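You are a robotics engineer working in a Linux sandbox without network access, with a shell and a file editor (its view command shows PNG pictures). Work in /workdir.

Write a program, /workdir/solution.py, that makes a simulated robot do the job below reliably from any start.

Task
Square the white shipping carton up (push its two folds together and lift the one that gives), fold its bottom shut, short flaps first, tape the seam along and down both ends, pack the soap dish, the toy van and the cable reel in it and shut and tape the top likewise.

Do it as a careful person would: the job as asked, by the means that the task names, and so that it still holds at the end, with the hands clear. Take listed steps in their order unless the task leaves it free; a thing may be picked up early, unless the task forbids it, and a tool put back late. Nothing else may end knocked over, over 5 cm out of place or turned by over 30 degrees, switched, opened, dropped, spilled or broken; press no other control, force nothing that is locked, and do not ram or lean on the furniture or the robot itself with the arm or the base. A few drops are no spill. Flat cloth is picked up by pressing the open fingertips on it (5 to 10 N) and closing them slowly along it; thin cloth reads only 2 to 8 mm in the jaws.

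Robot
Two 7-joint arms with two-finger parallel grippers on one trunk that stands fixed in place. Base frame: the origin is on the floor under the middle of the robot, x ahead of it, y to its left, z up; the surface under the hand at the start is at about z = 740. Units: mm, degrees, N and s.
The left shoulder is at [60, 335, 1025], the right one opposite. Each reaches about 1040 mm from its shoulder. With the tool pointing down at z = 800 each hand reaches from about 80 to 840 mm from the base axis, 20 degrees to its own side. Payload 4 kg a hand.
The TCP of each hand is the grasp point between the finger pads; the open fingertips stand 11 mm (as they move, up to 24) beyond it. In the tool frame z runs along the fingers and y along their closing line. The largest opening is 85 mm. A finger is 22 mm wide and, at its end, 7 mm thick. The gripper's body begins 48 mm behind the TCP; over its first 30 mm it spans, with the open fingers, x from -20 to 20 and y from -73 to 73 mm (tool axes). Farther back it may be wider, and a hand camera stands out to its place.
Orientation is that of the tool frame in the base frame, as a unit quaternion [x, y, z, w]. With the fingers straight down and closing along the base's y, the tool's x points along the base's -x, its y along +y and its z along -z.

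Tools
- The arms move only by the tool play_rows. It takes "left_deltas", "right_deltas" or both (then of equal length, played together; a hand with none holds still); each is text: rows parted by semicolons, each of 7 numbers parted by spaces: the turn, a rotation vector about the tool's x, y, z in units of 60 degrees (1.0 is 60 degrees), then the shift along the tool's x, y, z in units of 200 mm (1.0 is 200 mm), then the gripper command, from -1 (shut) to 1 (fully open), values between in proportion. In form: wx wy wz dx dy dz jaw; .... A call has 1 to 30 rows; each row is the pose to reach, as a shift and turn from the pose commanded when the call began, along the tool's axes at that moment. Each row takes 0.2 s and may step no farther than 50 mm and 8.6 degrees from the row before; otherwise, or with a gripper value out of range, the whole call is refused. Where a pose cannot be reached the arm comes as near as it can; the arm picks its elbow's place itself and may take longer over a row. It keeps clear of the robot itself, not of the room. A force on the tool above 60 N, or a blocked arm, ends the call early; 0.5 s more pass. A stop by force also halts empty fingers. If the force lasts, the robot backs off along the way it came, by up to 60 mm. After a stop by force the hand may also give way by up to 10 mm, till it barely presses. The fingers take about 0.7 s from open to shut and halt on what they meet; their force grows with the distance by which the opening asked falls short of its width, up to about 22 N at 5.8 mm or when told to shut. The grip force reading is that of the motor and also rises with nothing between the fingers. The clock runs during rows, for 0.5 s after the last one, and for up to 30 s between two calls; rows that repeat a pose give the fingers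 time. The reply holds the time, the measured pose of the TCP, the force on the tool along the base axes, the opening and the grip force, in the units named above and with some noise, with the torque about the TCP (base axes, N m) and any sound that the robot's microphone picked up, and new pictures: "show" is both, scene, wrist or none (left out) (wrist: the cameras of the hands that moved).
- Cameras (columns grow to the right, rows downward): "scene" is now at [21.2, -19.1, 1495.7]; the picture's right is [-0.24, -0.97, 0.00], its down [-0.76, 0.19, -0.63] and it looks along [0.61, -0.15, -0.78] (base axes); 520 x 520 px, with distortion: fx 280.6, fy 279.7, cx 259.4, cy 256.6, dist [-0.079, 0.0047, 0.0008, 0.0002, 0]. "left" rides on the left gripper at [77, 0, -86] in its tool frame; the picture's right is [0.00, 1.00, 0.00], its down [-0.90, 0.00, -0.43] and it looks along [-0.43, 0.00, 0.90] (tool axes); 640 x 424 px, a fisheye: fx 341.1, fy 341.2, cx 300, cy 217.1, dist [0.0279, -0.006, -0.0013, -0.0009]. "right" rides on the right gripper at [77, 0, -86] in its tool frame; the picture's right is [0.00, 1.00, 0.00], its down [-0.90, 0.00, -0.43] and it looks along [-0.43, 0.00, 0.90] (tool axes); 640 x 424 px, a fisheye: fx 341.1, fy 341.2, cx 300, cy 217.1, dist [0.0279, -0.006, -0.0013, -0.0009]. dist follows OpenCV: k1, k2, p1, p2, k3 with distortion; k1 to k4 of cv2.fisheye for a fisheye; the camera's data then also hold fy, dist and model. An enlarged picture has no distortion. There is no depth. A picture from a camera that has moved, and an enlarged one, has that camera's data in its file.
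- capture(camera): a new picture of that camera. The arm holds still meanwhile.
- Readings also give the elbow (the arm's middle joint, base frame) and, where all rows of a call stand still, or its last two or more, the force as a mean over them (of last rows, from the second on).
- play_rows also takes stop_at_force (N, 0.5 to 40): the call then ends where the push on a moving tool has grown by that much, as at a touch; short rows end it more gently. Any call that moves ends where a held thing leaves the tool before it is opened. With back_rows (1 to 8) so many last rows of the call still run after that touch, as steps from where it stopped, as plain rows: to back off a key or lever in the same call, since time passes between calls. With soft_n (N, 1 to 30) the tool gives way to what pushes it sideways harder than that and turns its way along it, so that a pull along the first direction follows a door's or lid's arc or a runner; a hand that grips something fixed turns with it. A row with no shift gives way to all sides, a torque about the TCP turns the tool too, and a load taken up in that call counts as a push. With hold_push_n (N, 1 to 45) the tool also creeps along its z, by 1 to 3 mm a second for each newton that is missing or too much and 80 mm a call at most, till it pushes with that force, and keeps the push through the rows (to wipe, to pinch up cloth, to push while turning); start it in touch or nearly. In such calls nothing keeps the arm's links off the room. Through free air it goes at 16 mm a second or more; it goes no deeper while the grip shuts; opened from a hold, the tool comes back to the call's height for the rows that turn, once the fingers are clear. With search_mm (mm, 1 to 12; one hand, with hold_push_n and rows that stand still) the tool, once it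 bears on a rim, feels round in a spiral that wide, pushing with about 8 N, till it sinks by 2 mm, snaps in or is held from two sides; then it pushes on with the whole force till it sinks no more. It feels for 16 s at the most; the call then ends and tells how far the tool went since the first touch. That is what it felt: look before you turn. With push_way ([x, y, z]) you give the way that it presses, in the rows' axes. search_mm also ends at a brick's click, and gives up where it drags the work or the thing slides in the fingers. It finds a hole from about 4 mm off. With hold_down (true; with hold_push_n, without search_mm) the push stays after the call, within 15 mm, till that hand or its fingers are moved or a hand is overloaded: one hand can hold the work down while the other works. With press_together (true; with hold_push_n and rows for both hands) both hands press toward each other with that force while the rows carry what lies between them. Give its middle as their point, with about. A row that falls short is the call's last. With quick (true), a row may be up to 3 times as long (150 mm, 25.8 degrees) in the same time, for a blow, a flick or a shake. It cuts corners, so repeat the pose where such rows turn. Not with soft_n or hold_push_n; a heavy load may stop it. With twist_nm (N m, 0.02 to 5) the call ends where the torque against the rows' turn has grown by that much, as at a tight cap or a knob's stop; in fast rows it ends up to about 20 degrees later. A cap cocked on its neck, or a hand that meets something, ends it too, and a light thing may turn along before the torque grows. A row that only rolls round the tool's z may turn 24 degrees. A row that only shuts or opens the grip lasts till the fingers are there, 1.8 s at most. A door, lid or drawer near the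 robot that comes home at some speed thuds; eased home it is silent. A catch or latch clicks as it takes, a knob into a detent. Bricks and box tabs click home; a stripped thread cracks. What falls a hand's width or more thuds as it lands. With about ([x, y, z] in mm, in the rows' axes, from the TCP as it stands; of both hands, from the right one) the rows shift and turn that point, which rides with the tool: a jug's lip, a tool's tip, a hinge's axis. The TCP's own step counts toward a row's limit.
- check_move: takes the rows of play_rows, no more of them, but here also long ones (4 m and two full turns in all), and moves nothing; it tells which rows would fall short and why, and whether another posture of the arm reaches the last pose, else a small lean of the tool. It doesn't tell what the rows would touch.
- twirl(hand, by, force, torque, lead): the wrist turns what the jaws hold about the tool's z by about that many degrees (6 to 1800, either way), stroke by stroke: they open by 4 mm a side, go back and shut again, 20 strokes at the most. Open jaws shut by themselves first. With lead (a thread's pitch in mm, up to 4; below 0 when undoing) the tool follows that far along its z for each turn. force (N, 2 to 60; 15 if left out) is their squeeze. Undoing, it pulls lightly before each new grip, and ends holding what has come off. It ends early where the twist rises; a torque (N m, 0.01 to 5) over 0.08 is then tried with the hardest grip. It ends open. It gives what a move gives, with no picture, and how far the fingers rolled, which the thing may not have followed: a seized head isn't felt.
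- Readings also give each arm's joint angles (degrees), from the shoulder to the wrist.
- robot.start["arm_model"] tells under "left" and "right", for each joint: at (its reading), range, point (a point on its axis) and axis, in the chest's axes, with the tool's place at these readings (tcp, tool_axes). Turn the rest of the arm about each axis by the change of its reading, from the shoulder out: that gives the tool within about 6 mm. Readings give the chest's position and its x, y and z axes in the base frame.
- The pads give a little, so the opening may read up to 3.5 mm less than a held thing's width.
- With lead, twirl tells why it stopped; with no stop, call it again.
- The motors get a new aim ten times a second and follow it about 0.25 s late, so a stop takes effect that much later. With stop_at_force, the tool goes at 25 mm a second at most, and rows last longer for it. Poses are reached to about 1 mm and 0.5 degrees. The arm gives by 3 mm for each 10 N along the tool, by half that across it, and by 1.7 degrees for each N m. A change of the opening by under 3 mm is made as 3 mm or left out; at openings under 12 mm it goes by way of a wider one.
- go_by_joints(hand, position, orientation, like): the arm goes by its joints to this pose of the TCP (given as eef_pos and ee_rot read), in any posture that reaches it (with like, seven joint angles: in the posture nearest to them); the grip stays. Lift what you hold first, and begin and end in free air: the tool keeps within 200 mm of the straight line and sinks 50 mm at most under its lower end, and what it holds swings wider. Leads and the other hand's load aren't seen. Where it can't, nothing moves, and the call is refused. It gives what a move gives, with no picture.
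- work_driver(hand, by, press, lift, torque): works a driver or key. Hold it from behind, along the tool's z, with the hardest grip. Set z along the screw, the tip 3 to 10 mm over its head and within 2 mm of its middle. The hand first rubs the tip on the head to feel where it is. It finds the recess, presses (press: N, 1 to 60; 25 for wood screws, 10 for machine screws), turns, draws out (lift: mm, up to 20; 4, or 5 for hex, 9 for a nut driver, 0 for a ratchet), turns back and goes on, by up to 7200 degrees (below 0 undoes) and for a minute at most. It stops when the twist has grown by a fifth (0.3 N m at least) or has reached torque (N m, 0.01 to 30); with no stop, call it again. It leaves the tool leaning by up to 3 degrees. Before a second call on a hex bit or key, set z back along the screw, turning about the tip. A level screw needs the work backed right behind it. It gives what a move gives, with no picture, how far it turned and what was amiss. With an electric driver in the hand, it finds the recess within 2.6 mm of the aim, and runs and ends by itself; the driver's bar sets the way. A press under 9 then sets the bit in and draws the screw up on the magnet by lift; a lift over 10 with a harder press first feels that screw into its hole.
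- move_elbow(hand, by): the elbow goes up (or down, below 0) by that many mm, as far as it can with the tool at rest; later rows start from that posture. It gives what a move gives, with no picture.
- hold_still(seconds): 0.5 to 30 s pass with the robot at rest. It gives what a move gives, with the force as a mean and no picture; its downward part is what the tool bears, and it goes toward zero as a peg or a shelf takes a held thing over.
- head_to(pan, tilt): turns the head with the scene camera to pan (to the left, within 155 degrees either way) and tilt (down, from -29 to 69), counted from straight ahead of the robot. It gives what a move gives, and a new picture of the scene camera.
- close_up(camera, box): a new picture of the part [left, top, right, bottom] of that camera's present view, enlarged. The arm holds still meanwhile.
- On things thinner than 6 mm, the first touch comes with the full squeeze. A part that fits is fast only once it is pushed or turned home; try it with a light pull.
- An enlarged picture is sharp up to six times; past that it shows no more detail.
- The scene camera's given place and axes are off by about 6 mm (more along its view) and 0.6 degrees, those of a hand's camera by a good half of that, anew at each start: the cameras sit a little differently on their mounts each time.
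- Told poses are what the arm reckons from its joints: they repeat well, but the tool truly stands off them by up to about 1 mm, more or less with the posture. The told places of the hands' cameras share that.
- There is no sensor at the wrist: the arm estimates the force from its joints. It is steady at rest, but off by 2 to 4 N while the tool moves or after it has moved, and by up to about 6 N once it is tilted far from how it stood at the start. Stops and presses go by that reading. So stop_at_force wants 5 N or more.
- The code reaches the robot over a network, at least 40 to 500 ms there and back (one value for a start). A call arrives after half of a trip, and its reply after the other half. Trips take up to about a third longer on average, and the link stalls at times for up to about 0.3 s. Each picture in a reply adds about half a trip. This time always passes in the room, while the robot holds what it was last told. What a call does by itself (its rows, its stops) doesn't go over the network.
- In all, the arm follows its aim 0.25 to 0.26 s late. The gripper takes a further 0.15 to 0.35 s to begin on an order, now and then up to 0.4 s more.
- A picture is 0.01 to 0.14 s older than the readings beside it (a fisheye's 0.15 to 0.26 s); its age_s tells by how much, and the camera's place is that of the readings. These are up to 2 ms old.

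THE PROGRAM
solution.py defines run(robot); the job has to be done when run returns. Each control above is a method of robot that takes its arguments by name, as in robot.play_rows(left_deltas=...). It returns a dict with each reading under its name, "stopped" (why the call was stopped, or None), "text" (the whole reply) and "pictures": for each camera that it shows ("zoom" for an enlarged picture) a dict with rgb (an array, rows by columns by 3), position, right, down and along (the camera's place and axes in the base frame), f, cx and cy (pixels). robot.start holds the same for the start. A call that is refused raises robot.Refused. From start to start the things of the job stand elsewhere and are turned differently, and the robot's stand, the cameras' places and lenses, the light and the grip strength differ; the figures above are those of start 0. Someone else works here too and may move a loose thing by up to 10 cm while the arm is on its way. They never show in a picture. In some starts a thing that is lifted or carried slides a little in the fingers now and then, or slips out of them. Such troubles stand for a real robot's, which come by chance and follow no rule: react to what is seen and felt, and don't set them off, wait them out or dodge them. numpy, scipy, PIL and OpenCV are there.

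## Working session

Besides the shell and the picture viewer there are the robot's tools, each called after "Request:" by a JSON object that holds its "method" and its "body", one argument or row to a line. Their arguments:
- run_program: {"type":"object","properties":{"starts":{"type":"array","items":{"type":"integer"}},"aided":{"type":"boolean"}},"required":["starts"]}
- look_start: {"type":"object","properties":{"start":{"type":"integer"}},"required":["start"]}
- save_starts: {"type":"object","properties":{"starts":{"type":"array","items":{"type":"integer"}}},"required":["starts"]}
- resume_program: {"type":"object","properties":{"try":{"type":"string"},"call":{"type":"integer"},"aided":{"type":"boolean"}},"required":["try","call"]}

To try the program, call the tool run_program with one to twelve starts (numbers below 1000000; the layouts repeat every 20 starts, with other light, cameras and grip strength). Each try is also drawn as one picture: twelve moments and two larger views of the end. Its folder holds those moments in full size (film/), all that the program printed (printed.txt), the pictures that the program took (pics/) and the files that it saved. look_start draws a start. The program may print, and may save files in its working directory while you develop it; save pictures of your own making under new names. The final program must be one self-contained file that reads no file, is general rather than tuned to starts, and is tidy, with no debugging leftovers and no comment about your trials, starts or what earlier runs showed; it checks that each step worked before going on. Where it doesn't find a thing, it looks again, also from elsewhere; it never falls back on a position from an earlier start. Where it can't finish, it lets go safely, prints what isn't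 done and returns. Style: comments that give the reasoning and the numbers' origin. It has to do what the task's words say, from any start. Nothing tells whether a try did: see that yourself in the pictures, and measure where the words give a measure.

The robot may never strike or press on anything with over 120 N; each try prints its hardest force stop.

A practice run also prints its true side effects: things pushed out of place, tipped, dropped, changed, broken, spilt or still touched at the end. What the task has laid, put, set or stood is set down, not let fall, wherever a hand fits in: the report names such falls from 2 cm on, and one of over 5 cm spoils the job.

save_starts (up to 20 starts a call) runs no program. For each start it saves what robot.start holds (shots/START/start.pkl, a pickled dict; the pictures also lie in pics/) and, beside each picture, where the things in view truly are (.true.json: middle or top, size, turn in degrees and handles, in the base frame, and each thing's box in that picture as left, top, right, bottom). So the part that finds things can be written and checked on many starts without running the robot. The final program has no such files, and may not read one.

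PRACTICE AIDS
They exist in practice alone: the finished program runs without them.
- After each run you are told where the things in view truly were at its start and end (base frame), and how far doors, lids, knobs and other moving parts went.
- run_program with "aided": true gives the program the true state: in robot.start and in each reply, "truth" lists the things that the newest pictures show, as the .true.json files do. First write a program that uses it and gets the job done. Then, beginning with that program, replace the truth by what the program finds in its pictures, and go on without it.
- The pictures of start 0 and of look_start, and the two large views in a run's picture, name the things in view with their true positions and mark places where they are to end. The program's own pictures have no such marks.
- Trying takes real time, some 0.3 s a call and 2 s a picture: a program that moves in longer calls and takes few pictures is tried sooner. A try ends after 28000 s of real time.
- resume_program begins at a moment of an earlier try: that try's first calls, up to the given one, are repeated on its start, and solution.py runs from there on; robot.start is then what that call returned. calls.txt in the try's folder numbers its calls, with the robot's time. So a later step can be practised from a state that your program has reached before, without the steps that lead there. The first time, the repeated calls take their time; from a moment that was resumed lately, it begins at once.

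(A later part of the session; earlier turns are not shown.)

```bash
cd /workdir && cat src/f_carton.py
```

```text
# ---------------------------------------------------------------- the carton

class Carton:
    """Squares, moves, turns and folds the carton, and knows its shape and its place."""

    def __init__(self, hands, scene):
        self.hands, self.scene = hands, scene
        self.shape, self.place = Tube(), None
        self.berth = None       # where it is to stand for the present step

    def frame(self, place=None):
        """The centre, the way to the left hand's end, and the way to the near long wall."""
        origin, along, across = table_frame(self.place if place is None else place)
        return origin + Z * self.shape.centre, along, across

    def is_at(self, place, mm, degrees):
        off = self.place[:3] - place[:3]
        return np.linalg.norm(off[:2]) < mm and abs(off[2]) < degrees

    def approach(self, stance):
        """A place that the hands have set is truer than a picture, unless that is far off.
        Away from its berth there may be no room to work on the carton."""
        seen = self.scene.approach(self.shape, self.place, stance)
        if not self.is_at(seen, 7, 4):
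            self.place = seen
        if self.berth is not None and not self.is_at(self.berth, 25, 8):
            raise Trouble("the carton has been moved")

    # ------------------------------------------------------------ squaring

    def fold_poses(self, place, offset, angle, squeeze, left_tilt=9, slide=0, floor=(0, 0)):
        """Shut fingers with a pad's corner in the groove of each fold.

        The groove is 3.3 mm above the table. The left fold stays there while the right
        one swings about the far edge of the lower wall. The squeeze is the overtravel of
        each hand along the diagonal; slide moves the whole carton to the right.
        """
        origin, along, across = table_frame(place)
        origin = origin + across * offset - along * slide
        c, s = cos_sin(angle)
        left = origin + along * 100 + Z * 3.3
        right = origin - along * (100 + 140 * c) + Z * (3.3 + 140 * s)
        # A leaning pad stands on its outer corner, which lifts the inner one.
        lift = max(0, 2 * PAD * cos_sin(left_tilt)[1] - 3)
        return {"left": tips_at(left - along * squeeze + Z * (lift + floor[0]),
                                leaning(along, left_tilt, along), edge=-1),
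                "right": tips_at(right + unit(left - right) * squeeze + Z * floor[1],
                                 leaning(-along, 20, -along), edge=-1)}

    def feel_table(self, poses):
        """How much higher than in these poses each hand finds the table."""
        hands = self.hands
        hands.go(all_moved(poses, 14 * Z))
        hands.go(all_moved(poses, -12 * Z), stop_at_force=6)
        hands.go(15, all_moved({hand: hands.aim[hand] for hand in HANDS}, -4 * Z))
        floor = [hands.pose(hand).position[2] - poses[hand].position[2] + 0.3 for hand in HANDS]
        if abs(floor[0] - floor[1]) > 3.5 or min(hands.held_back(hand)[2] for hand in HANDS) < 1:
            raise Trouble("the fingers did not come down on bare table")
        return floor

    def open_up(self, offset):
        """Pushes the folds together and lifts the right one till the walls are upright."""
        hands = self.hands
        self.place = self.scene.approach(self.shape, self.place, lambda place: all_moved(
            self.fold_poses(place, offset, max(place[3], 2), -14), 130 * Z))
        flat = self.place[3] < 12
        start = 2 if flat else min(self.place[3], 85)

        def at(*arguments):
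            return self.fold_poses(self.place, offset, *arguments, floor=floor)

        floor = (0, 0)
        if flat:
            floor = self.feel_table(at(2, -14))
        hands.go(100, at(start, -14), 25, at(start, 0))
        # 20 mm of overtravel is about 30 N, which the first degrees need. Later 3 N do.
        for angles in ((2, 4, 8, 14, 22, 30), range(35, 91, 5)):
            hands.go(18 if angles[0] < 30 else 40, *(
                at(angle, np.interp(angle, (2, 8, 14, 22, 30, 35), (20, 21, 14, 8, 5, 3)),
                   np.interp(angle, (30, 90), (9, 21)), np.interp(angle, (30, 90), (0, 70)))
                for angle in angles if angle >= start or angle == angles[-1] > start))
        # With 3 mm of overtravel downward the right hand holds the walls up alone.
        upright = at(90, 2, 21, 70)
        hands.go(10, {"left": upright["left"], "right": moved(upright["right"], -3 * Z)})
        _, along, _ = self.frame()
        self.place = vec(*(self.place[:2] - 70 * along[:2]), self.place[2], 90)
        clear = moved(upright["left"], 25 * along + 8 * Z)
        hands.go({"left": clear}, {"left": moved(clear, 20 * along + 170 * Z)},
                 {"left": self.on_back_wall(90, 30)}, 100, {"left": self.on_back_wall(90, 4)},
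                 12, {"left": self.on_back_wall(90, -7)},
                 75, {"right": moved(upright["right"], 60 * unit(140 * Z - 200 * along))})

    def on_back_wall(self, angle, gap):
        """Half-open left fingers on the upper wall, 25 mm from the fold that was lifted."""
        origin, along, _ = table_frame(self.place)
        c, s = cos_sin(angle)
        point = origin - along * (55 + 140 * c) + Z * (6.5 + 140 * s + gap)
        return tips_at(point, leaning(along, 15, along), 50, edge=1)

    def overfold(self, start, end, dwell):
        """Drags the upper wall on to an angle, lets the creases creep, and eases it back."""
        def at(angle, gaps):
            return {"left": self.on_back_wall(angle, np.interp(angle, (100, 125), gaps))}

        self.hands.go(40, *(at(angle, (-7, -3)) for angle in np.linspace(start, end, 12)))
        self.hands.wait(dwell)
        self.hands.go(40, *(at(angle, (2, -1)) for angle in np.linspace(end, 90, 10)),
                      150, {"left": self.on_back_wall(90, 60)})

    def square(self, offset):
        """The creases spring back by 50 degrees. Held at their limit of 135 for some
        seconds, they come to rest at 90."""
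        for dwell in (10, 20, 30, None):
            self.place = self.scene.find(self.shape, self.place, 180)
            angle = self.place[3]
            if 85 < angle < 100:
                self.shape, self.place = Lying(OPEN), self.place[:3]
                return
            if dwell and angle < 65:
                self.open_up(offset)
                self.overfold(90, 135, dwell)
            elif dwell and angle < 90:
                self.hands.travel({"left": self.on_back_wall(angle, 25)})
                self.hands.go(25, {"left": self.on_back_wall(angle, -7)})
                self.overfold(angle, 135, dwell)
        raise Trouble(f"the walls stand at {angle:.0f} degrees")

    # ------------------------------------------------------------ moving and turning

    def pinch_poses(self, place, gap):
        """Shut fingertips on the two end walls, above the centre of gravity."""
        centre, along, _ = self.frame(place)
        return {hand: tips_at(centre + side * along * (END + CARD + gap) + 25 * Z,
                              leaning(side * along, 18, along), edge=-side)
                for hand, side in zip(HANDS, (1, -1))}

    def squeeze(self, poses_at, gap):
        """Closes both hands on the end walls, and checks that the carton is between them."""
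        self.hands.go(120, poses_at(12), 25, poses_at(gap))
        left, right = (self.hands.held_back(hand) for hand in HANDS)
        if not 3 < (left - right) @ self.frame()[1] < 22:
            raise Trouble("the hands did not meet the carton's end walls")

    def bring_to(self, berth):
        """Lifts the carton just off the table between two fingertips, and sets it there."""
        if self.berth is berth:
            return
        at, self.berth = self.pinch_poses, None
        self.approach(lambda place: all_moved(at(place, 25), 130 * Z))
        if not self.is_at(berth, 12, 4):
            self.hands.go(at(self.place, 20))
            self.squeeze(lambda gap: at(self.place, gap), -5)       # about 8 N
            way = [all_moved(at(place, -5), 12 * Z) for place in np.linspace(self.place, berth, 9)]
            self.hands.go(30, way[0], 70, *way[1:], 25, all_moved(way[-1], -13 * Z),
                          40, at(berth, 12), 200, all_moved(at(berth, 25), 60 * Z))
            self.place = berth
        self.berth = berth

    def clamp_poses(self, place, height, roll, gap):
        """Half-open fingers on the end walls, leaning out by 50 degrees, and rolled about
        the carton's length. Their two tips make the carton follow the roll."""
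        origin, along, _ = table_frame(place)
        up = turn_by(roll * along) @ Z
        point = origin + Z * height + up * 28       # keeps the hands off the table
        return {hand: tips_at(point + side * along * (END + CARD + gap),
                              tool_axes(-side * along - 0.84 * up, up), 40, edge=1)
                for hand, side in zip(HANDS, (1, -1))}

    def roll_over(self, before, after, rolls):
        """Turns the carton about its length, from one height of its centre to another."""
        def at(height, roll, gap):
            return self.clamp_poses(self.place, height, roll, gap)

        self.hands.go(at(before + 30, 10, 30), at(before + 30, rolls[0], 30),
                      at(before, rolls[0], 25))
        self.squeeze(lambda gap: at(before, rolls[0], gap), -6)         # about 9 N
        # The carton's corners swing on a circle; the centre stays so high that they clear.
        steps = np.linspace(0, 90, 13)
        way = [at(before * cos_sin(a)[0] + after * cos_sin(a)[1] + 10, roll, -6)
               for a, roll in zip(steps, np.linspace(*rolls, len(steps)))]
        self.hands.go(40, way[0], 100, *way[1:], 25, at(after - 3, rolls[1], -6),
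                      40, at(after, rolls[1], 25), 200, at(after + 60, 10, 45))

    def quarter_turn(self, after, away):
        """Turns the carton's upper side away from the robot or toward it, and looks from
        the ends whether it has come to its new shape. The wrists reach from a roll of
        -38 degrees (toward the robot) to +52."""
        def stance(place, shape):
            return all_moved(self.clamp_poses(place, shape.centre, 0, 40), 110 * Z)

        before = self.shape
        self.approach(lambda place: stance(place, before))
        try:
            self.roll_over(before.centre, after.centre, (-38, 52) if away else (52, -38))
        except Trouble:
            self.hands.retreat()
        self.hands.travel(stance(self.place, after), TABLE)
        views = self.hands.look(*HANDS)
        self.shape = max((before, after), key=lambda shape: fit(views, shape, self.place, 80)[1])
        if self.shape is before:
            raise Trouble("the carton did not turn")

    # ------------------------------------------------------------ flaps

    def flap_poses(self, place, short, angle, gap=0):
        """A shut fingertip on the outer face of each short or long flap. The two push
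        against each other, so the light carton stays where it is."""
        centre, along, across = self.frame(place)
        if short:       # upright toward the end, to dip into the carton
            way, half, hinge, tilt = along, END, SHORT_HINGE, np.interp(angle, (60, 120), (15, 0))
        else:           # leaning toward the end, when the fingertips come close together
            way, half, hinge, tilt = across, SIDE, LONG_HINGE, np.interp(angle, (0, 60), (10, 25))
        c, s = cos_sin(angle)
        poses = {}
        for hand, out in zip(HANDS, (way, -way)):
            point, normal = centre + out * (half - 49 * s) + Z * (hinge + 49 * c), out * c + Z * s
            camera = camera_side(hand, centre + out * half, heading_of(out))
            axes = leaning(out, tilt, heading(camera))
            stand_off = CARD + gap + abs(normal @ axes[:, :2]) @ (PAD, 7)
            poses[hand] = tips_at(point + normal * stand_off, axes)
        return poses

    def push_on_flaps(self):
        return max(np.linalg.norm(self.hands.read(hand, "force")) for hand in HANDS)

    def fold_short_flaps(self, dwell=10):
        """They spring back by 55 degrees, and have to rest flat for the long ones to
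        pass over them. So they are folded far into the carton, and held there."""
        def at(angle, gap=0):
            return self.flap_poses(self.place, True, angle, gap)

        self.approach(lambda place: all_moved(self.flap_poses(place, True, 0, 30), 90 * Z))
        self.hands.go(at(0, 25), 100, *(at(angle) for angle in np.linspace(0, 152, 20)))
        self.hands.wait(dwell)
        self.hands.go(100, *(at(angle) for angle in np.linspace(152, 80, 9)), 200, at(80, 60))
        self.shape = Box(self.shape.centre, 90, self.shape.long)

    def fold_long_flaps(self):
        """Folds them flat for a while. They rise to about 50 degrees again, which is low
        enough for one hand to press both down."""
        def at(angle, gap=0, place=None):
            return self.flap_poses(self.place if place is None else place, False, angle, gap)

        self.approach(lambda place: all_moved(at(0, 70, place), 90 * Z))
        # From outside and below the tips, so that flaps which lean outward are caught too.
        self.hands.go(all_moved(at(0, 70), -22 * Z), 120, all_moved(at(0, 5), -15 * Z),
                      *(at(angle) for angle in (0, 7, 14, 21)))
        for angle in (26, 32):
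            self.hands.go(60, at(angle))
            if self.push_on_flaps() > 18:       # free flaps take 7 N
                self.hands.go(at(0, 25))
                return False
        self.hands.go(100, *(at(angle) for angle in np.linspace(37.5, 90, 8)), 10, at(90, -4))
        self.hands.wait(10)
        self.hands.go(100, *(at(angle) for angle in np.linspace(90, 37.5, 8)), 200, at(37.5, 40))
        self.shape = Box(self.shape.centre, 90, 50)
        return True

    def shut_long_flaps(self):
        """Where they run against the short flaps' edges, those are folded in once more."""
        for dwell in (20, 30):
            if self.fold_long_flaps():
                return
            self.fold_short_flaps(dwell)
        if not self.fold_long_flaps():
            raise Trouble("the long flaps do not pass over the short ones")

    def spread_long_flaps(self):
        """Bends them outward, because the hand with its camera is wider than the carton.
        Both cameras face the robot, away from what stands behind."""
        def at(angle, gap=0, place=None):
            centre, _, across = self.frame(place)
            c, s = cos_sin(angle)
            poses = {}
            for hand, out, tilt in zip(HANDS, (-across, across), (15 * c, 25)):
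                camera = camera_side(hand, centre + out * SIDE, heading_of(across))
                axes, normal = leaning(out, tilt, heading(camera)), Z * s - out * c
                reach = np.interp(angle, (0, 40), (57, 40))     # away from the flap's tip
                point = centre + out * (SIDE + reach * s) + Z * (LONG_HINGE + reach * c)
                stand_off = CARD + gap + abs(normal @ axes[:, :2]) @ (PAD, 7)
                poses[hand] = tips_at(point + normal * stand_off, axes)
            return poses

        self.approach(lambda place: all_moved(at(0, 0, place), 110 * Z))
        self.hands.go(all_moved(at(0, 12), 30 * Z), 80, at(0, 12),
                      *(at(angle) for angle in np.linspace(0, 80, 11)))
        self.hands.wait(2)
        self.hands.go(100, *(at(angle) for angle in np.linspace(80, 30, 7)),
                      200, all_moved(at(30), 70 * Z))
        self.shape = Box(self.shape.centre, 0, -40)
        self.hands.park("left")
```

```bash
cd /workdir && cat src/g_tape.py src/h_pack.py src/i_job.py
```

```text
# ---------------------------------------------------------------- taping

ROLLER = vec(141.5, -50.5, 0)   # its axle, in the gun's frame
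ROLLER_RADIUS = 12
HANDLE = vec(-40, -17, 3)       # where the fingers close, just behind the roll
# Held there, the gun can turn nose down in the jaws till its handle rests against the hand.
# It is worked like that: it is steady, and it keeps the wrist away from the shoulder.
SEATED, SEATED_AT = 38, vec(-52, -17, -5)
GUN_HIGH = HIGH + 120           # the drooping nose hangs that far under the fingertips
# How far the held gun gives at its roller, in mm/N: along the handle, and across it.
GIVE = vec(1 / 1.5, 1 / 0.38)
# A face of the carton: the way to press on it (along the seam, upward), the force, and the
# step in mm by which to feel for it. Tape takes from 4 N on; 8 N on a wall open the jaws.
Face = namedtuple("Face", "way force step")
FIRST_WALL = Face(vec(1, 0), 5.2, 2)
SEAM = Face(vec(0, -1), 6.5, 1.5)
LAST_WALL = Face(vec(-1, 0), 5.2, 2)


def hand_on_gun(droop):
    """The TCP and the tool's axes in the gun's frame, at a droop of its nose."""
    share = np.clip(droop / SEATED, 0, 1)
    return HANDLE + share * (SEATED_AT - HANDLE), turn_by(-droop * Y) @ tool_axes(-Z, -X)


class HeldGun(Thing):
    """The gun in a hand. Its place is (x, y, droop, z), with x, y and z counted from where
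    that droop would put it: they take up the camera's error and any slide in the jaws."""

    def __init__(self, hand):
        super().__init__(GUN.name, GUN.colour, GUN.shape, range(-24, 31, 6))
        self.hand = hand

    def points(self, points, droop):
        tcp, axes = hand_on_gun(droop)
        return self.hand.position + (points - tcp) @ axes @ self.hand.axes.T

    def solids(self, place):
        return [self.points(solid - GUN_HALF * Z, place[2]) + place[[0, 1, 3]]
                for solid in self.shape]


class TapeGun:
    """The left hand works the gun while the right hand holds the flaps down."""

    # Above the carton and side-on to the head, with the gun's nose toward the right hand.
    SHOWN = Pose(vec(380, 120, 1150), tool_axes(-Z, heading(105)), 0)

    def __init__(self, hands, scene, carton):
        self.hands, self.scene, self.carton = hands, scene, carton
        self.home = None        # where it belongs
        self.at_home = True
        self.droop, self.jaws = 0, 0
        self.free = None        # the force reading with the roller out of touch
        self.felt = vec(0, 0)   # how much farther the carton is felt: along the seam and the gun
        self.strips = 0         # laid on the present seam

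    # ------------------------------------------------------------ taking it, putting it back

    @staticmethod
    def grasp_pose(place, height=0, opening=55, droop=0):
        """The upright hand on the gun. With a droop, only its nose is on the table."""
        origin, along, across = table_frame(place)
        nose = vec(150, 0, -GUN_HALF)
        from_nose = turn_by(droop * Y) @ (hand_on_gun(droop)[0] - nose)
        point = origin + (from_nose + (nose[0], 0, height)) @ [along, across, Z]
        return {"left": Pose(point, tool_axes(-Z, -along), opening)}

    def fetch(self):
        hands = self.hands
        place = self.home if self.at_home else self.scene.find(GUN, self.home, 450)
        for _ in range(3):
            place = self.scene.approach(GUN, place, lambda place: self.grasp_pose(place, 190, 85))
            hands.go(self.grasp_pose(place, 45))
            blocked = hands.go(self.grasp_pose(place), stop_at_force=12)
            if not blocked and 18 < hands.grip("left", 0) < 26:     # the handle reads 22
                break
            hands.grip("left", 55)
        else:
            raise Trouble("the tape gun's handle was not caught")
        if self.at_home:
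            self.home, self.at_home = place, False
        self.droop = SEATED
        hands.laden.add("left")
        hands.go(75, self.grasp_pose(place, 150, 0))

    def seat(self):
        """A weak grip lets the gun droop by its own weight. Else the right hand presses on
        the roll's side till the handle meets the left hand."""
        hands, held, nose = self.hands, HeldGun(self.SHOWN), -self.SHOWN.axes[:, 0]

        def finger(droop, gap=0):
            point = held.points(vec(75, 9.5, 28 + gap), droop)
            return {"right": tips_at(point, leaning(nose, 30, nose))}

        for force in (6, 8, 10, None):
            hands.travel({"left": self.SHOWN}, GUN_HIGH)
            seen = locate(self.scene.overview(), held, vec(0, 0, 20, 0), 30)
            if seen is None:
                raise Trouble("the tape gun is not to be seen in the hand")
            self.droop, self.jaws = seen[2], hands.pose("left").opening
            if self.droop > SEATED - 5:
                return
            if force:
                hands.travel(finger(self.droop, 30), self.SHOWN.position[2] + 60)
                hands.go(*(finger(droop) for droop in np.linspace(self.droop, SEATED + 8, 8)),
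                         stop_at_force=force)
                hands.go(finger(SEATED, 50))
        raise Trouble("the tape gun does not settle in the hand")

    def put_back(self):
        """Nose first, and then down round the nose till the gun lies flat."""
        hands = self.hands
        hands.travel(self.grasp_pose(self.home, 25, 0, self.droop), GUN_HIGH)
        hands.go(50, *(self.grasp_pose(self.home, 0, 0, droop)
                       for droop in np.linspace(self.droop, 0, 7)))
        hands.laden.discard("left")
        self.at_home = True
        hands.grip("left", 55)
        hands.go(self.grasp_pose(self.home, 120))

    # ------------------------------------------------------------ laying tape

    def roller_at(self, u, z, pitch, push=(0, 0)):
        """The pose that puts the roller on the seam's line, u along it from the middle and
        z above the shut flaps. The gun points up by pitch from the way along the seam.
        Push is the force that the roller is to press with, along the seam and upward."""
        centre, along, across = self.carton.frame()
        c, s = cos_sin(pitch)
        gun = np.column_stack([along * c + Z * s, along * s - Z * c, across])
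        force = along * push[0] + Z * push[1]
        roller = (centre + along * (u + self.felt[0]) + Z * (SHUT + z) + gun[:, 0] * self.felt[1]
                  + gun[:, :2] @ (GIVE * (force @ gun[:, :2])))
        tcp, axes = hand_on_gun(self.droop)
        return {"left": Pose(roller + gun @ (tcp - ROLLER), gun @ axes, 0)}

    def holder_at(self, u, z, aside=0, opening=70, place=None):
        """The right hand's fingertips, one on each long flap."""
        centre, along, across = self.carton.frame(place)
        point = centre + along * u + Z * (SHUT + z) - across * aside
        return {"right": tips_at(point, tool_axes(-Z, along), opening)}

    def hold_down(self, u):
        """13 mm of overtravel gives 15 N, which shuts the flaps and pins the carton."""
        self.hands.go(self.holder_at(u, 50, opening=60), 80, self.holder_at(u, 5, opening=60),
                      30, self.holder_at(u, -13, opening=60))
        if not 4 < self.hands.held_back("right")[2] < 16:
            raise Trouble("the flaps do not lie flat under the hand")

    def pressing(self, face):
        way = face.way @ [self.carton.frame()[1], Z]
        return (self.free - self.hands.read("left", "force")) @ way

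    def roll(self, face, spots, landing=True):
        """Rolls over spots 20 mm apart. Tape comes off the roll with a rip at about each.

        Till that is heard the roller goes in step by step, but to little more than its
        force, and not so far that the gun prises the jaws open. When it lands on a face it
        begins eight steps short, and allows for the force reading's error.
        """
        hands, deeper = self.hands, face.step * face.way * (1, -1)
        if landing:
            self.free = hands.read("left", "force")
            self.felt = self.felt - 8 * deeper
        for number, spot in enumerate(spots):
            most = face.force + (2.5 if landing and number == 0 else 0.5)
            since = len(hands.heard)
            for steps in range(22):
                hands.go(30, self.roller_at(*spot, face.way * face.force))
                if "rip" in hands.heard[since:]:
                    self.felt = self.felt + deeper * (steps > 0)
                    break
                if self.pressing(face) > most or hands.pose("left").opening > self.jaws + 1.5:
                    self.felt = self.felt - deeper * (steps > 0)
                    break
                self.felt = self.felt + deeper
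            else:
                raise Trouble("the roller does not meet the carton")

    def cut(self, u, z, since):
        """Raising the handle brings the blade down on the tape, which parts with a snap."""
        for pitch in (-140, -132, -126, -121, -116, -111):
            if "snap" in self.hands.heard[since:] or self.pressing(LAST_WALL) > 12:
                break
            self.hands.go(30, self.roller_at(u, z, pitch, (-3, 0)))
        return "snap" in self.hands.heard[since:]

    def lay_strip(self):
        """One strip: up the right end wall, along the seam and down the left end wall.

        The gun's handle keeps away from the holding hand: it stands at -80 degrees at first
        and at -149 in the end, 20 degrees short of where the blade touches. The roller
        would catch on the card's edges, so it passes them without touching.
        """
        hands, at, carton = self.hands, self.roller_at, self.carton
        wall, top = END + CARD + ROLLER_RADIUS, ROLLER_RADIUS
        self.felt = vec(0, 0)
        hands.travel(at(-wall - 22, 60, -82), GUN_HIGH)
        carton.approach(lambda place: self.holder_at(68, 130, opening=85, place=place))
        self.hold_down(68)
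        hands.go(100, at(-wall - 22, 60, -82), at(-wall - 22, -50, -80))
        self.roll(FIRST_WALL, [(-wall, z, -80) for z in (-50, -30, -11)])
        hands.go(30, at(-wall - 4, -11, -80), at(-wall - 4, 14, -80), at(-110, 28, -75),
                 at(-90, 28, -70))
        self.roll(SEAM, [(u, top, -70) for u in (-90, -70, -50, -30)])
        carton.shape = Box(carton.shape.centre, 90, 90)
        # The tape now holds the flaps. The right hand goes round the gun, to its other side.
        hands.go(60, self.holder_at(68, 10), 200, self.holder_at(68, 60),
                 self.holder_at(68, 60, 135), self.holder_at(-70, 60, 135))
        self.roll(SEAM, [(u, top, -74 - 0.6 * (u + 20)) for u in range(-10, 71, 20)], False)
        hands.go(self.holder_at(-70, 60))
        self.hold_down(-70)
        self.roll(SEAM, [(90, top, -130)], False)
        hands.go(40, at(98, 20, -135), at(wall, 20, -142), at(wall + 14, 5, -149),
                 at(wall + 14, -13, -149))
        since = len(hands.heard)
        self.roll(LAST_WALL, [(wall, z, -149) for z in (-13, -31, -50)])
        parted = self.cut(wall, -52, since)
        hands.go(60, at(wall + 30, -52, -125), 150, at(wall + 40, 70, -115))
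        hands.go(60, self.holder_at(-70, 10), 200, self.holder_at(-70, 80))
        self.strips += 1
        if not parted:
            raise Trouble("the tape was not cut")

    def inspect(self):
        """Looks at the brown strip from both ends. It is laid 60 mm down each wall; after
        a second strip, over half of that will do."""
        def stance(place):
            return {hand: moved(pose, 60 * Z)._replace(opening=85)
                    for hand, pose in carton.flap_poses(place, True, 0, 30).items()}

        def taped(view, us, zs):
            """A fit to that one view takes out the error of its camera."""
            centre, along, across = carton.frame(refine([view], carton.shape, carton.place)[0])
            lines = [centre + block(us, (aside,), SHUT + vec(*zs)) @ [along, across, Z]
                     for aside in (-10, 0, 10)]
            return (view.sample("brown", np.array(lines)) > 0.5).any(axis=0)

        carton = self.carton
        carton.place = self.scene.approach(carton.shape, carton.place, stance)
        depths = (-15, -35, -57) if self.strips == 1 else (-15, -35)
        for view, side in zip(self.scene.views, (1, -1)):
            if not taped(view, [side * (END + CARD)], depths).all():
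                raise Trouble("the tape does not reach down an end")
        if not np.any([taped(view, range(-90, 91, 20), [0]) for view in self.scene.views], 0).all():
            raise Trouble("the tape does not cover the seam")

    def tape(self):
        self.hands.park("right")
        self.fetch()
        self.seat()
        self.lay_strip()
        self.hands.park("right")
        self.put_back()
        self.hands.park("left")
        self.inspect()
        self.strips = 0


# ---------------------------------------------------------------- packing

FLOOR = 7       # the inside of the shut bottom, above the table

# For each of the goods: its width in the jaws, the fingertips' height above its foot, the
# hand's tilt toward its camera, where it is lowered (along and across the carton), the
# camera's heading there (from the carton's), and how far along it ends.
Packing = namedtuple("Packing", "width tips tilt spot camera end")
# The hand's linkage is 136 mm wide, so upright it stays within 30 mm of the middle. The van
# pushes the dish on toward one end, and the reel gets to the other in a leaning hand. The
# van, the tallest, ends in the middle, where the short flaps don't dip.
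PACKING = {DISH: Packing(54, 4, 0, (-28, -16), 90, -28),
           VAN: Packing(32, 7, 0, (28, -16), 90, 0),
           REEL: Packing(48, 6, 15, (60, 10), 205, 60)}


class Packer:
    """The right hand takes the goods into the open carton, which the left hand watches."""

    def __init__(self, hands, scene, carton):
        self.hands, self.scene, self.carton = hands, scene, carton
        self.places = {}        # where the goods were last seen
        self.taken = None       # the one that has left its place

    @staticmethod
    def holding(thing, foot, camera, opening):
        """The pose that holds a thing with the middle of its foot at a point."""
        how = PACKING[thing]
        axes = leaning(heading(camera), how.tilt, heading(camera))
        return {"right": Pose(foot + Z * (how.tips + fingertip(how.width)), axes, opening)}

    def on_board(self, thing, place, height, opening):
        """Of the two ways round, the one that turns the camera away from the carton."""
        foot = table_frame(place)[0] + Z * (BOARD + height)
        away = heading_of(foot - self.carton.frame()[0])
        first = away if thing is REEL else away + wrap(place[2] - away, 180)
        camera = camera_side("right", foot, first)
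        if thing is not REEL:
            camera = first if abs(camera - first) < 10 else first + 180
        return self.holding(thing, foot, camera, opening)

    def in_carton(self, thing, u, height, opening=0, place=None):
        how, place = PACKING[thing], self.carton.place if place is None else place
        origin, along, across = table_frame(place)
        foot = origin + along * u + across * how.spot[1] + Z * (FLOOR + height)
        return self.holding(thing, foot, place[2] + how.camera, opening)

    def pick(self, thing):
        hands, width = self.hands, PACKING[thing].width
        place = self.places[thing] = self.scene.approach(
            thing, self.places[thing], lambda place: self.on_board(thing, place, 140, width + 22))
        hands.go(*(self.on_board(thing, place, height, width + 22) for height in (140, 45)))
        blocked = hands.go(self.on_board(thing, place, 0, width + 22), stop_at_force=10)
        if blocked or not 20 < hands.grip("right", 0) < width + 10:
            hands.grip("right", width + 22)
            raise Trouble(f"the {thing.name} was not caught")
        hands.laden.add("right")
        self.taken = thing
        hands.go(80, self.on_board(thing, place, 50, 0))

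    def let_go(self):
        hands = self.hands
        hands.laden.discard("right")
        hands.grip("right", hands.pose("right").opening + 10)
        hands.go(40, {"right": moved(hands.aim["right"], 30 * Z)})

    def put_back(self):
        thing, place = self.taken, self.places[self.taken]
        self.hands.travel(self.on_board(thing, place, 50, 0))
        self.hands.go(self.on_board(thing, place, -25, 0), stop_at_force=7)
        self.let_go()
        self.taken = None

    def over_carton(self, thing, opening):
        def stance(place):
            watch = moved(self.carton.flap_poses(place, True, 0, 90)["left"], 110 * Z)
            return {"left": watch._replace(opening=85),
                    **self.in_carton(thing, PACKING[thing].spot[0], 190, opening, place)}

        self.carton.approach(stance)

    def lower(self, thing, u):
        """Down till the thing stands. Returns how far above the floor its foot was due."""
        goal = self.in_carton(thing, u, -15)
        if not self.hands.go(goal, stop_at_force=7):
            raise Trouble(f"the {thing.name} did not meet the carton's floor")
        return self.hands.pose("right").position[2] - goal["right"].position[2] - 15

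    def set_down(self, thing):
        hands, how = self.hands, PACKING[thing]
        self.over_carton(thing, 0)
        hands.go(120, self.in_carton(thing, how.spot[0], 55))
        height = self.lower(thing, how.spot[0])
        if height > 18:
            raise Trouble(f"something is in the {thing.name}'s way")
        if how.end != how.spot[0]:
            hands.go(30, *(self.in_carton(thing, u, height + 3) for u in (how.spot[0], how.end)))
            self.lower(thing, how.end)
        self.let_go()
        hands.go(150, self.in_carton(thing, how.end, 190, hands.aim["right"].opening))

    def is_inside(self, thing, view):
        """Whether 3 square centimetres of its colour show in the carton."""
        origin, along, across = table_frame(self.carton.place)
        grid = block(range(-95, 96, 5), range(-65, 66, 5), (FLOOR + 20,)) @ [along, across, Z]
        return (view.sample(thing.colour, (origin + grid)[None]) > 0.5).sum() * 25 > 300

    def pack(self, thing):
        if self.taken is thing:     # it has slipped from the hand, into the carton or beside it
            self.over_carton(thing, 85)
            if any(self.is_inside(thing, view) for view in self.scene.views):
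                return
            self.places[thing] = self.scene.find(thing, self.places[thing], 450)
        self.pick(thing)
        self.set_down(thing)
        if not any(self.is_inside(thing, view) for view in self.hands.look(*HANDS)):
            raise Trouble(f"the {thing.name} is not in the carton")


# ---------------------------------------------------------------- the job

class Job:
    def __init__(self, robot):
        self.hands = Hands(robot)
        self.scene = Scene(self.hands)
        self.carton = Carton(self.hands, self.scene)
        self.gun = TapeGun(self.hands, self.scene, self.carton)
        self.packer = Packer(self.hands, self.scene, self.carton)
        self.berths, self.fold_offset = {}, 0

    def survey(self):
        """Finds the things, and bare table to work on."""
        def seen_or_found(thing, guess):
            place = locate([view], thing, guess, 280)
            return self.scene.find(thing, guess) if place is None else place

        # The guesses only centre the search: the gun is on the left, the goods on the right.
        flat = self.carton.place = self.scene.find(self.carton.shape, vec(420, 150, 90, 2))
        view, = self.hands.look("scene")
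        self.gun.home = seen_or_found(GUN, vec(460, 420, 0))
        self.packer.places = {thing: seen_or_found(thing, vec(500, -250, 0)) for thing in PACKING}
        # Turning needs the wrists 260 mm from the shoulders, and the carton square to them.
        x, y = free_spot(view, flat, (455, 105), (455, 465), range(55, 136, 10), (80, 130, 150))
        self.berths["square"] = vec(x, y, 90)
        # For taping it stands aslant. Straighter, the gun's handle would meet the right arm;
        # more aslant, the left wrist would meet its shoulder. The gun needs room behind.
        x, y = free_spot(view, flat, (410, 60), range(390, 451, 10), range(40, 131, 10),
                         (100, 200, 120))
        self.berths["aslant"] = vec(x, y, np.interp(y, (60, 130), (42, 49)))
        # The board may lie close to the right fold; the finger goes where there is room.
        origin, along, across = table_frame(flat)
        beside = origin + block(range(-295, -254, 5), range(-25, 26, 5), (0,)) @ [along, across, Z]
        self.fold_offset = min((0, 20, -20, 40, -40), key=lambda offset: clutter(
            view, flat, beside[None] + across * offset).sum())

    def steps(self):
        """Each step's name, the berth at which the carton stands for it, and its action."""
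        def shut_and_tape(end):
            return [(f"fold the short {end} flaps", "square", carton.fold_short_flaps),
                    (f"fold the long {end} flaps", "aslant", carton.shut_long_flaps),
                    (f"tape the {end}", "aslant", self.gun.tape)]

        carton, turn = self.carton, self.carton.quarter_turn
        return [("find the things", None, self.survey),
                ("square the carton", None, lambda: carton.square(self.fold_offset)),
                ("stand it bottom up", "square", partial(turn, Box(OPEN, 0, 0), away=True)),
                *shut_and_tape("bottom"),
                ("lay it down", "square", partial(turn, Lying(SHUT), away=False)),
                ("stand it top up", "square", partial(turn, Box(SHUT, 0, 0), away=False)),
                ("spread the top flaps", "square", carton.spread_long_flaps),
                *((f"pack the {thing.name}", "square", partial(self.packer.pack, thing))
                  for thing in PACKING),
                *shut_and_tape("top"),
                ("take the hands away", None, partial(self.hands.park, *HANDS))]

    def clear_up(self):
        """After a mishap: frees the hands, puts back what they still hold, and parks them."""
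        hands, self.carton.berth = self.hands, None
        hands.laden = {hand for hand in hands.laden if hands.grip(hand, 0) > 10}
        hands.retreat()
        if "right" in hands.laden:
            self.packer.put_back()
        hands.park("right")
        if "left" in hands.laden:
            self.gun.put_back()
        hands.park("left")

    def attempt(self, berth, action):
        """Tries a step up to five times. Returns whether it worked."""
        for failures in range(5):
            try:
                if failures:
                    self.clear_up()
                if berth:
                    self.carton.bring_to(self.berths[berth])
                action()
                return True
            except Trouble as trouble:
                print(f"Trouble: {trouble}")
        return False


def run(robot):
    job = Job(robot)
    steps = job.steps()
    for number, (_, berth, action) in enumerate(steps):
        if not job.attempt(berth, action):
            with suppress(Trouble):
                job.clear_up()
            print("Not done: " + "; ".join(name for name, _, _ in steps[number:]) + ".")
            return
    print("The carton is packed, and shut and taped at both ends.")
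```

```bash
cd /workdir && cat dev/hooks.py dev/build.sh
```

```text
# ================= DEV HOOKS =================
import pickle, base64, time, traceback, sys
np.set_printoptions(precision=1, suppress=True, linewidth=200)
LOG = open('log.txt', 'a')
TRUTH = {}
def log(*a):
    print(*a, file=LOG); LOG.flush()
def say(*a):
    print(*a); log(*a)
def f0(v): return '[' + ' '.join('%.0f' % x for x in v) + ']'
def f1(v): return '[' + ' '.join('%.1f' % x for x in v) + ']'
_call = Hands.call
NCALL = [0]; HH = []
def call(self, control, **a):
    if not HH: HH.append(self)
    r = _call(self, control, **a); NCALL[0] += 1
    t = r.get('truth')
    if t:
        for th in (t['things'] if isinstance(t, dict) else t): TRUTH[th['name'].replace('white shipping carton ', '')] = th
    extra = [l for l in r['text'].split('\n') if not l.startswith(('time', 'left_', 'right_', 'chest', 'head')) and 'joints allow' not in l and 'stops so far' not in l and 'picture' not in l]
    if extra and control != 'capture': log('   TEXT', NCALL[0], ' / '.join(extra)[:260])
    if control == 'go_by_joints': h = a['hand']; log(NCALL[0], 't%.0f' % r['time'], 'JOINTS', h, f0(self.read(h, 'eef_pos')), f0(self.read(h, 'joint angles')))
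    return r
Hands.call = call
_go = Hands.go
def go(self, *s, **o):
    who = sys._getframe(1).f_code.co_name
    try: return _go(self, *s, **o)
    finally:
        used = [h for h in HANDS if any(h in x for x in s if isinstance(x, dict))]
        log(NCALL[0], 't%.0f' % self.readings['time'], who, *('| %s p%s e%s F%s M%s w%.0f q%s' % (h[0].upper(), f0(self.read(h, 'eef_pos')), f1(self.held_back(h)), f1(self.read(h, 'force')), f1(self.read(h, 'moment')), self.read(h, 'grip_width'), f0(self.read(h, 'joint angles'))) for h in used))
Hands.go = go
def true_place(thing):
    if isinstance(thing, HeldGun):
        t = TRUTH.get('blue tape gun'); log('  GUN', t and {k: t[k] for k in ('centre', 'yaw', 'tilt', 'handles') if k in t}, 'model centre', f1(thing.points(vec(0, 0, 0), 38)), f1(thing.points(vec(0, 0, 0), 0))); return None
    if thing.name == 'carton':
        i = TRUTH.get('inside')
        if not i: return None
        yaw = i['yaw'] + 180; top = vec(*i['top'])
        if isinstance(thing, (Tube, Lying)):
            return vec(*(top + 45 * heading(yaw - 90))[:2], wrap(yaw), TRUTH.get('left wall', {}).get('now', 0))
        yaw = wrap(yaw - 70, 180) + 70; th = TRUTH.get('left wall', {}).get('now', 90)
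        return vec(*(top - 72 * cos_sin(th)[0] * heading(yaw))[:2], yaw)
    t = TRUTH.get('blue tape gun' if thing is GUN else thing.name)
    return vec(*t['centre'][:2], t['yaw']) if t else None
def shape_key(s): return ('Tube',) if isinstance(s, Tube) else ('Lying', s.shape[0][:, 1].max()) if isinstance(s, Lying) else ('Box', s.centre, s.short, s.long) if isinstance(s, Box) else (s.name,)
_fit = fit; NLOC = [0]
def fit(views, thing, guess, reach):
    place, share = _fit(views, thing, guess, reach); t = true_place(thing); NLOC[0] += 1
    log('  LOC', NLOC[0], *shape_key(thing), len(views), 'guess', f0(guess), 'seen', f1(place), '%.2f' % share, *(('err', f1(place[:len(t)] - t[:len(place)])) if t is not None else ()))
    pickle.dump(dict(pics=[v.camera for v in views], thing=shape_key(thing), guess=guess, reach=reach, true=t, truth=dict(TRUTH)), open('loc%03d.pkl' % NLOC[0], 'wb'))
    return place, share
_init = Trouble.__init__
def tinit(self, *a):
    _init(self, *a); log('!! TROUBLE', NCALL[0], *(f'{f.name}:{f.lineno}' for f in traceback.extract_stack()[-5:-1] if f.name != 'call'), str(a[0])[:250])
Trouble.__init__ = tinit
def state(job):
    c = job.carton
    return dict(aim={h: tuple(p) for h, p in job.hands.aim.items()}, laden=job.hands.laden, place=c.place, shape=shape_key(c.shape), home=job.gun.home, berths=job.berths, berth=next((k for k, b in job.berths.items() if b is c.berth), None), off=job.fold_offset, goods={t.name: p for t, p in job.packer.places.items()})
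def restore(job, d):
    job.hands.aim = {h: Pose(*p) for h, p in d['aim'].items()}; job.hands.laden = d['laden']; job.carton.place = d['place']
    job.carton.shape = globals()[d['shape'][0]](*d['shape'][1:]); job.gun.home = d['home']; job.berths = d['berths']; job.carton.berth = job.berths.get(d.get('berth')); job.fold_offset = d['off']
    job.packer.places = {t: d['goods'][t.name] for t in PACKING}
def summary(job):
    if not TRUTH: return ''
    TRUTH.clear(); job.hands.call('capture', camera='scene'); o = ''
    for k, t in sorted(TRUTH.items()):
        if 'now' in t and abs(t['now']) > 3 and k not in ('right wall', 'back wall'): o += '%s=%.0f ' % (''.join(w[0] for w in k.split()), t['now'])
    t = true_place(job.carton.shape)
    if t is not None and job.carton.place is not None: o += 'err' + f0(job.carton.place[:3] - t[:3])
    return o
def run(robot):
    job = Job(robot); steps = job.steps(); first = 0
    if RESUME:
        first, d = pickle.loads(base64.b64decode(RESUME)); restore(job, d)
    if CUSTOM: steps = CUSTOM(job, steps)
    for number, (name, berth, step) in enumerate(steps):
        if number < first: continue
        if number >= STOP: break
        log('==', number, name)
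        try: bad = not job.attempt(berth, step)
        except Exception: bad = 'python'; say(traceback.format_exc()[-600:])
        if bad:
            say('FAIL', number, name); log(summary(job))
            with suppress(Trouble): job.clear_up()
            return
        s = summary(job); log('-- done', number, 'call', NCALL[0], 't%.0f' % job.hands.readings['time'], s)
        pickle.dump((number + 1, state(job), job.hands.readings['time']), open('state%02d.pkl' % (number + 1), 'wb'))
    say('END t%.0f' % job.hands.readings['time'])
RESUME = None; STOP = 99; CUSTOM = None
#!/bin/bash
# build.sh [final] | build.sh [extra python lines...]
cd /workdir; cat src/?_*.py > /tmp/final.py
if [ "$1" = final ]; then cp /tmp/final.py solution.py; else cat /tmp/final.py dev/hooks.py > solution.py; for l in "$@"; do if [ -f "$l" ]; then cat "$l"; else echo "$l"; fi >> solution.py; done; fi
python3 -m py_compile solution.py && wc -l /tmp/final.py
```

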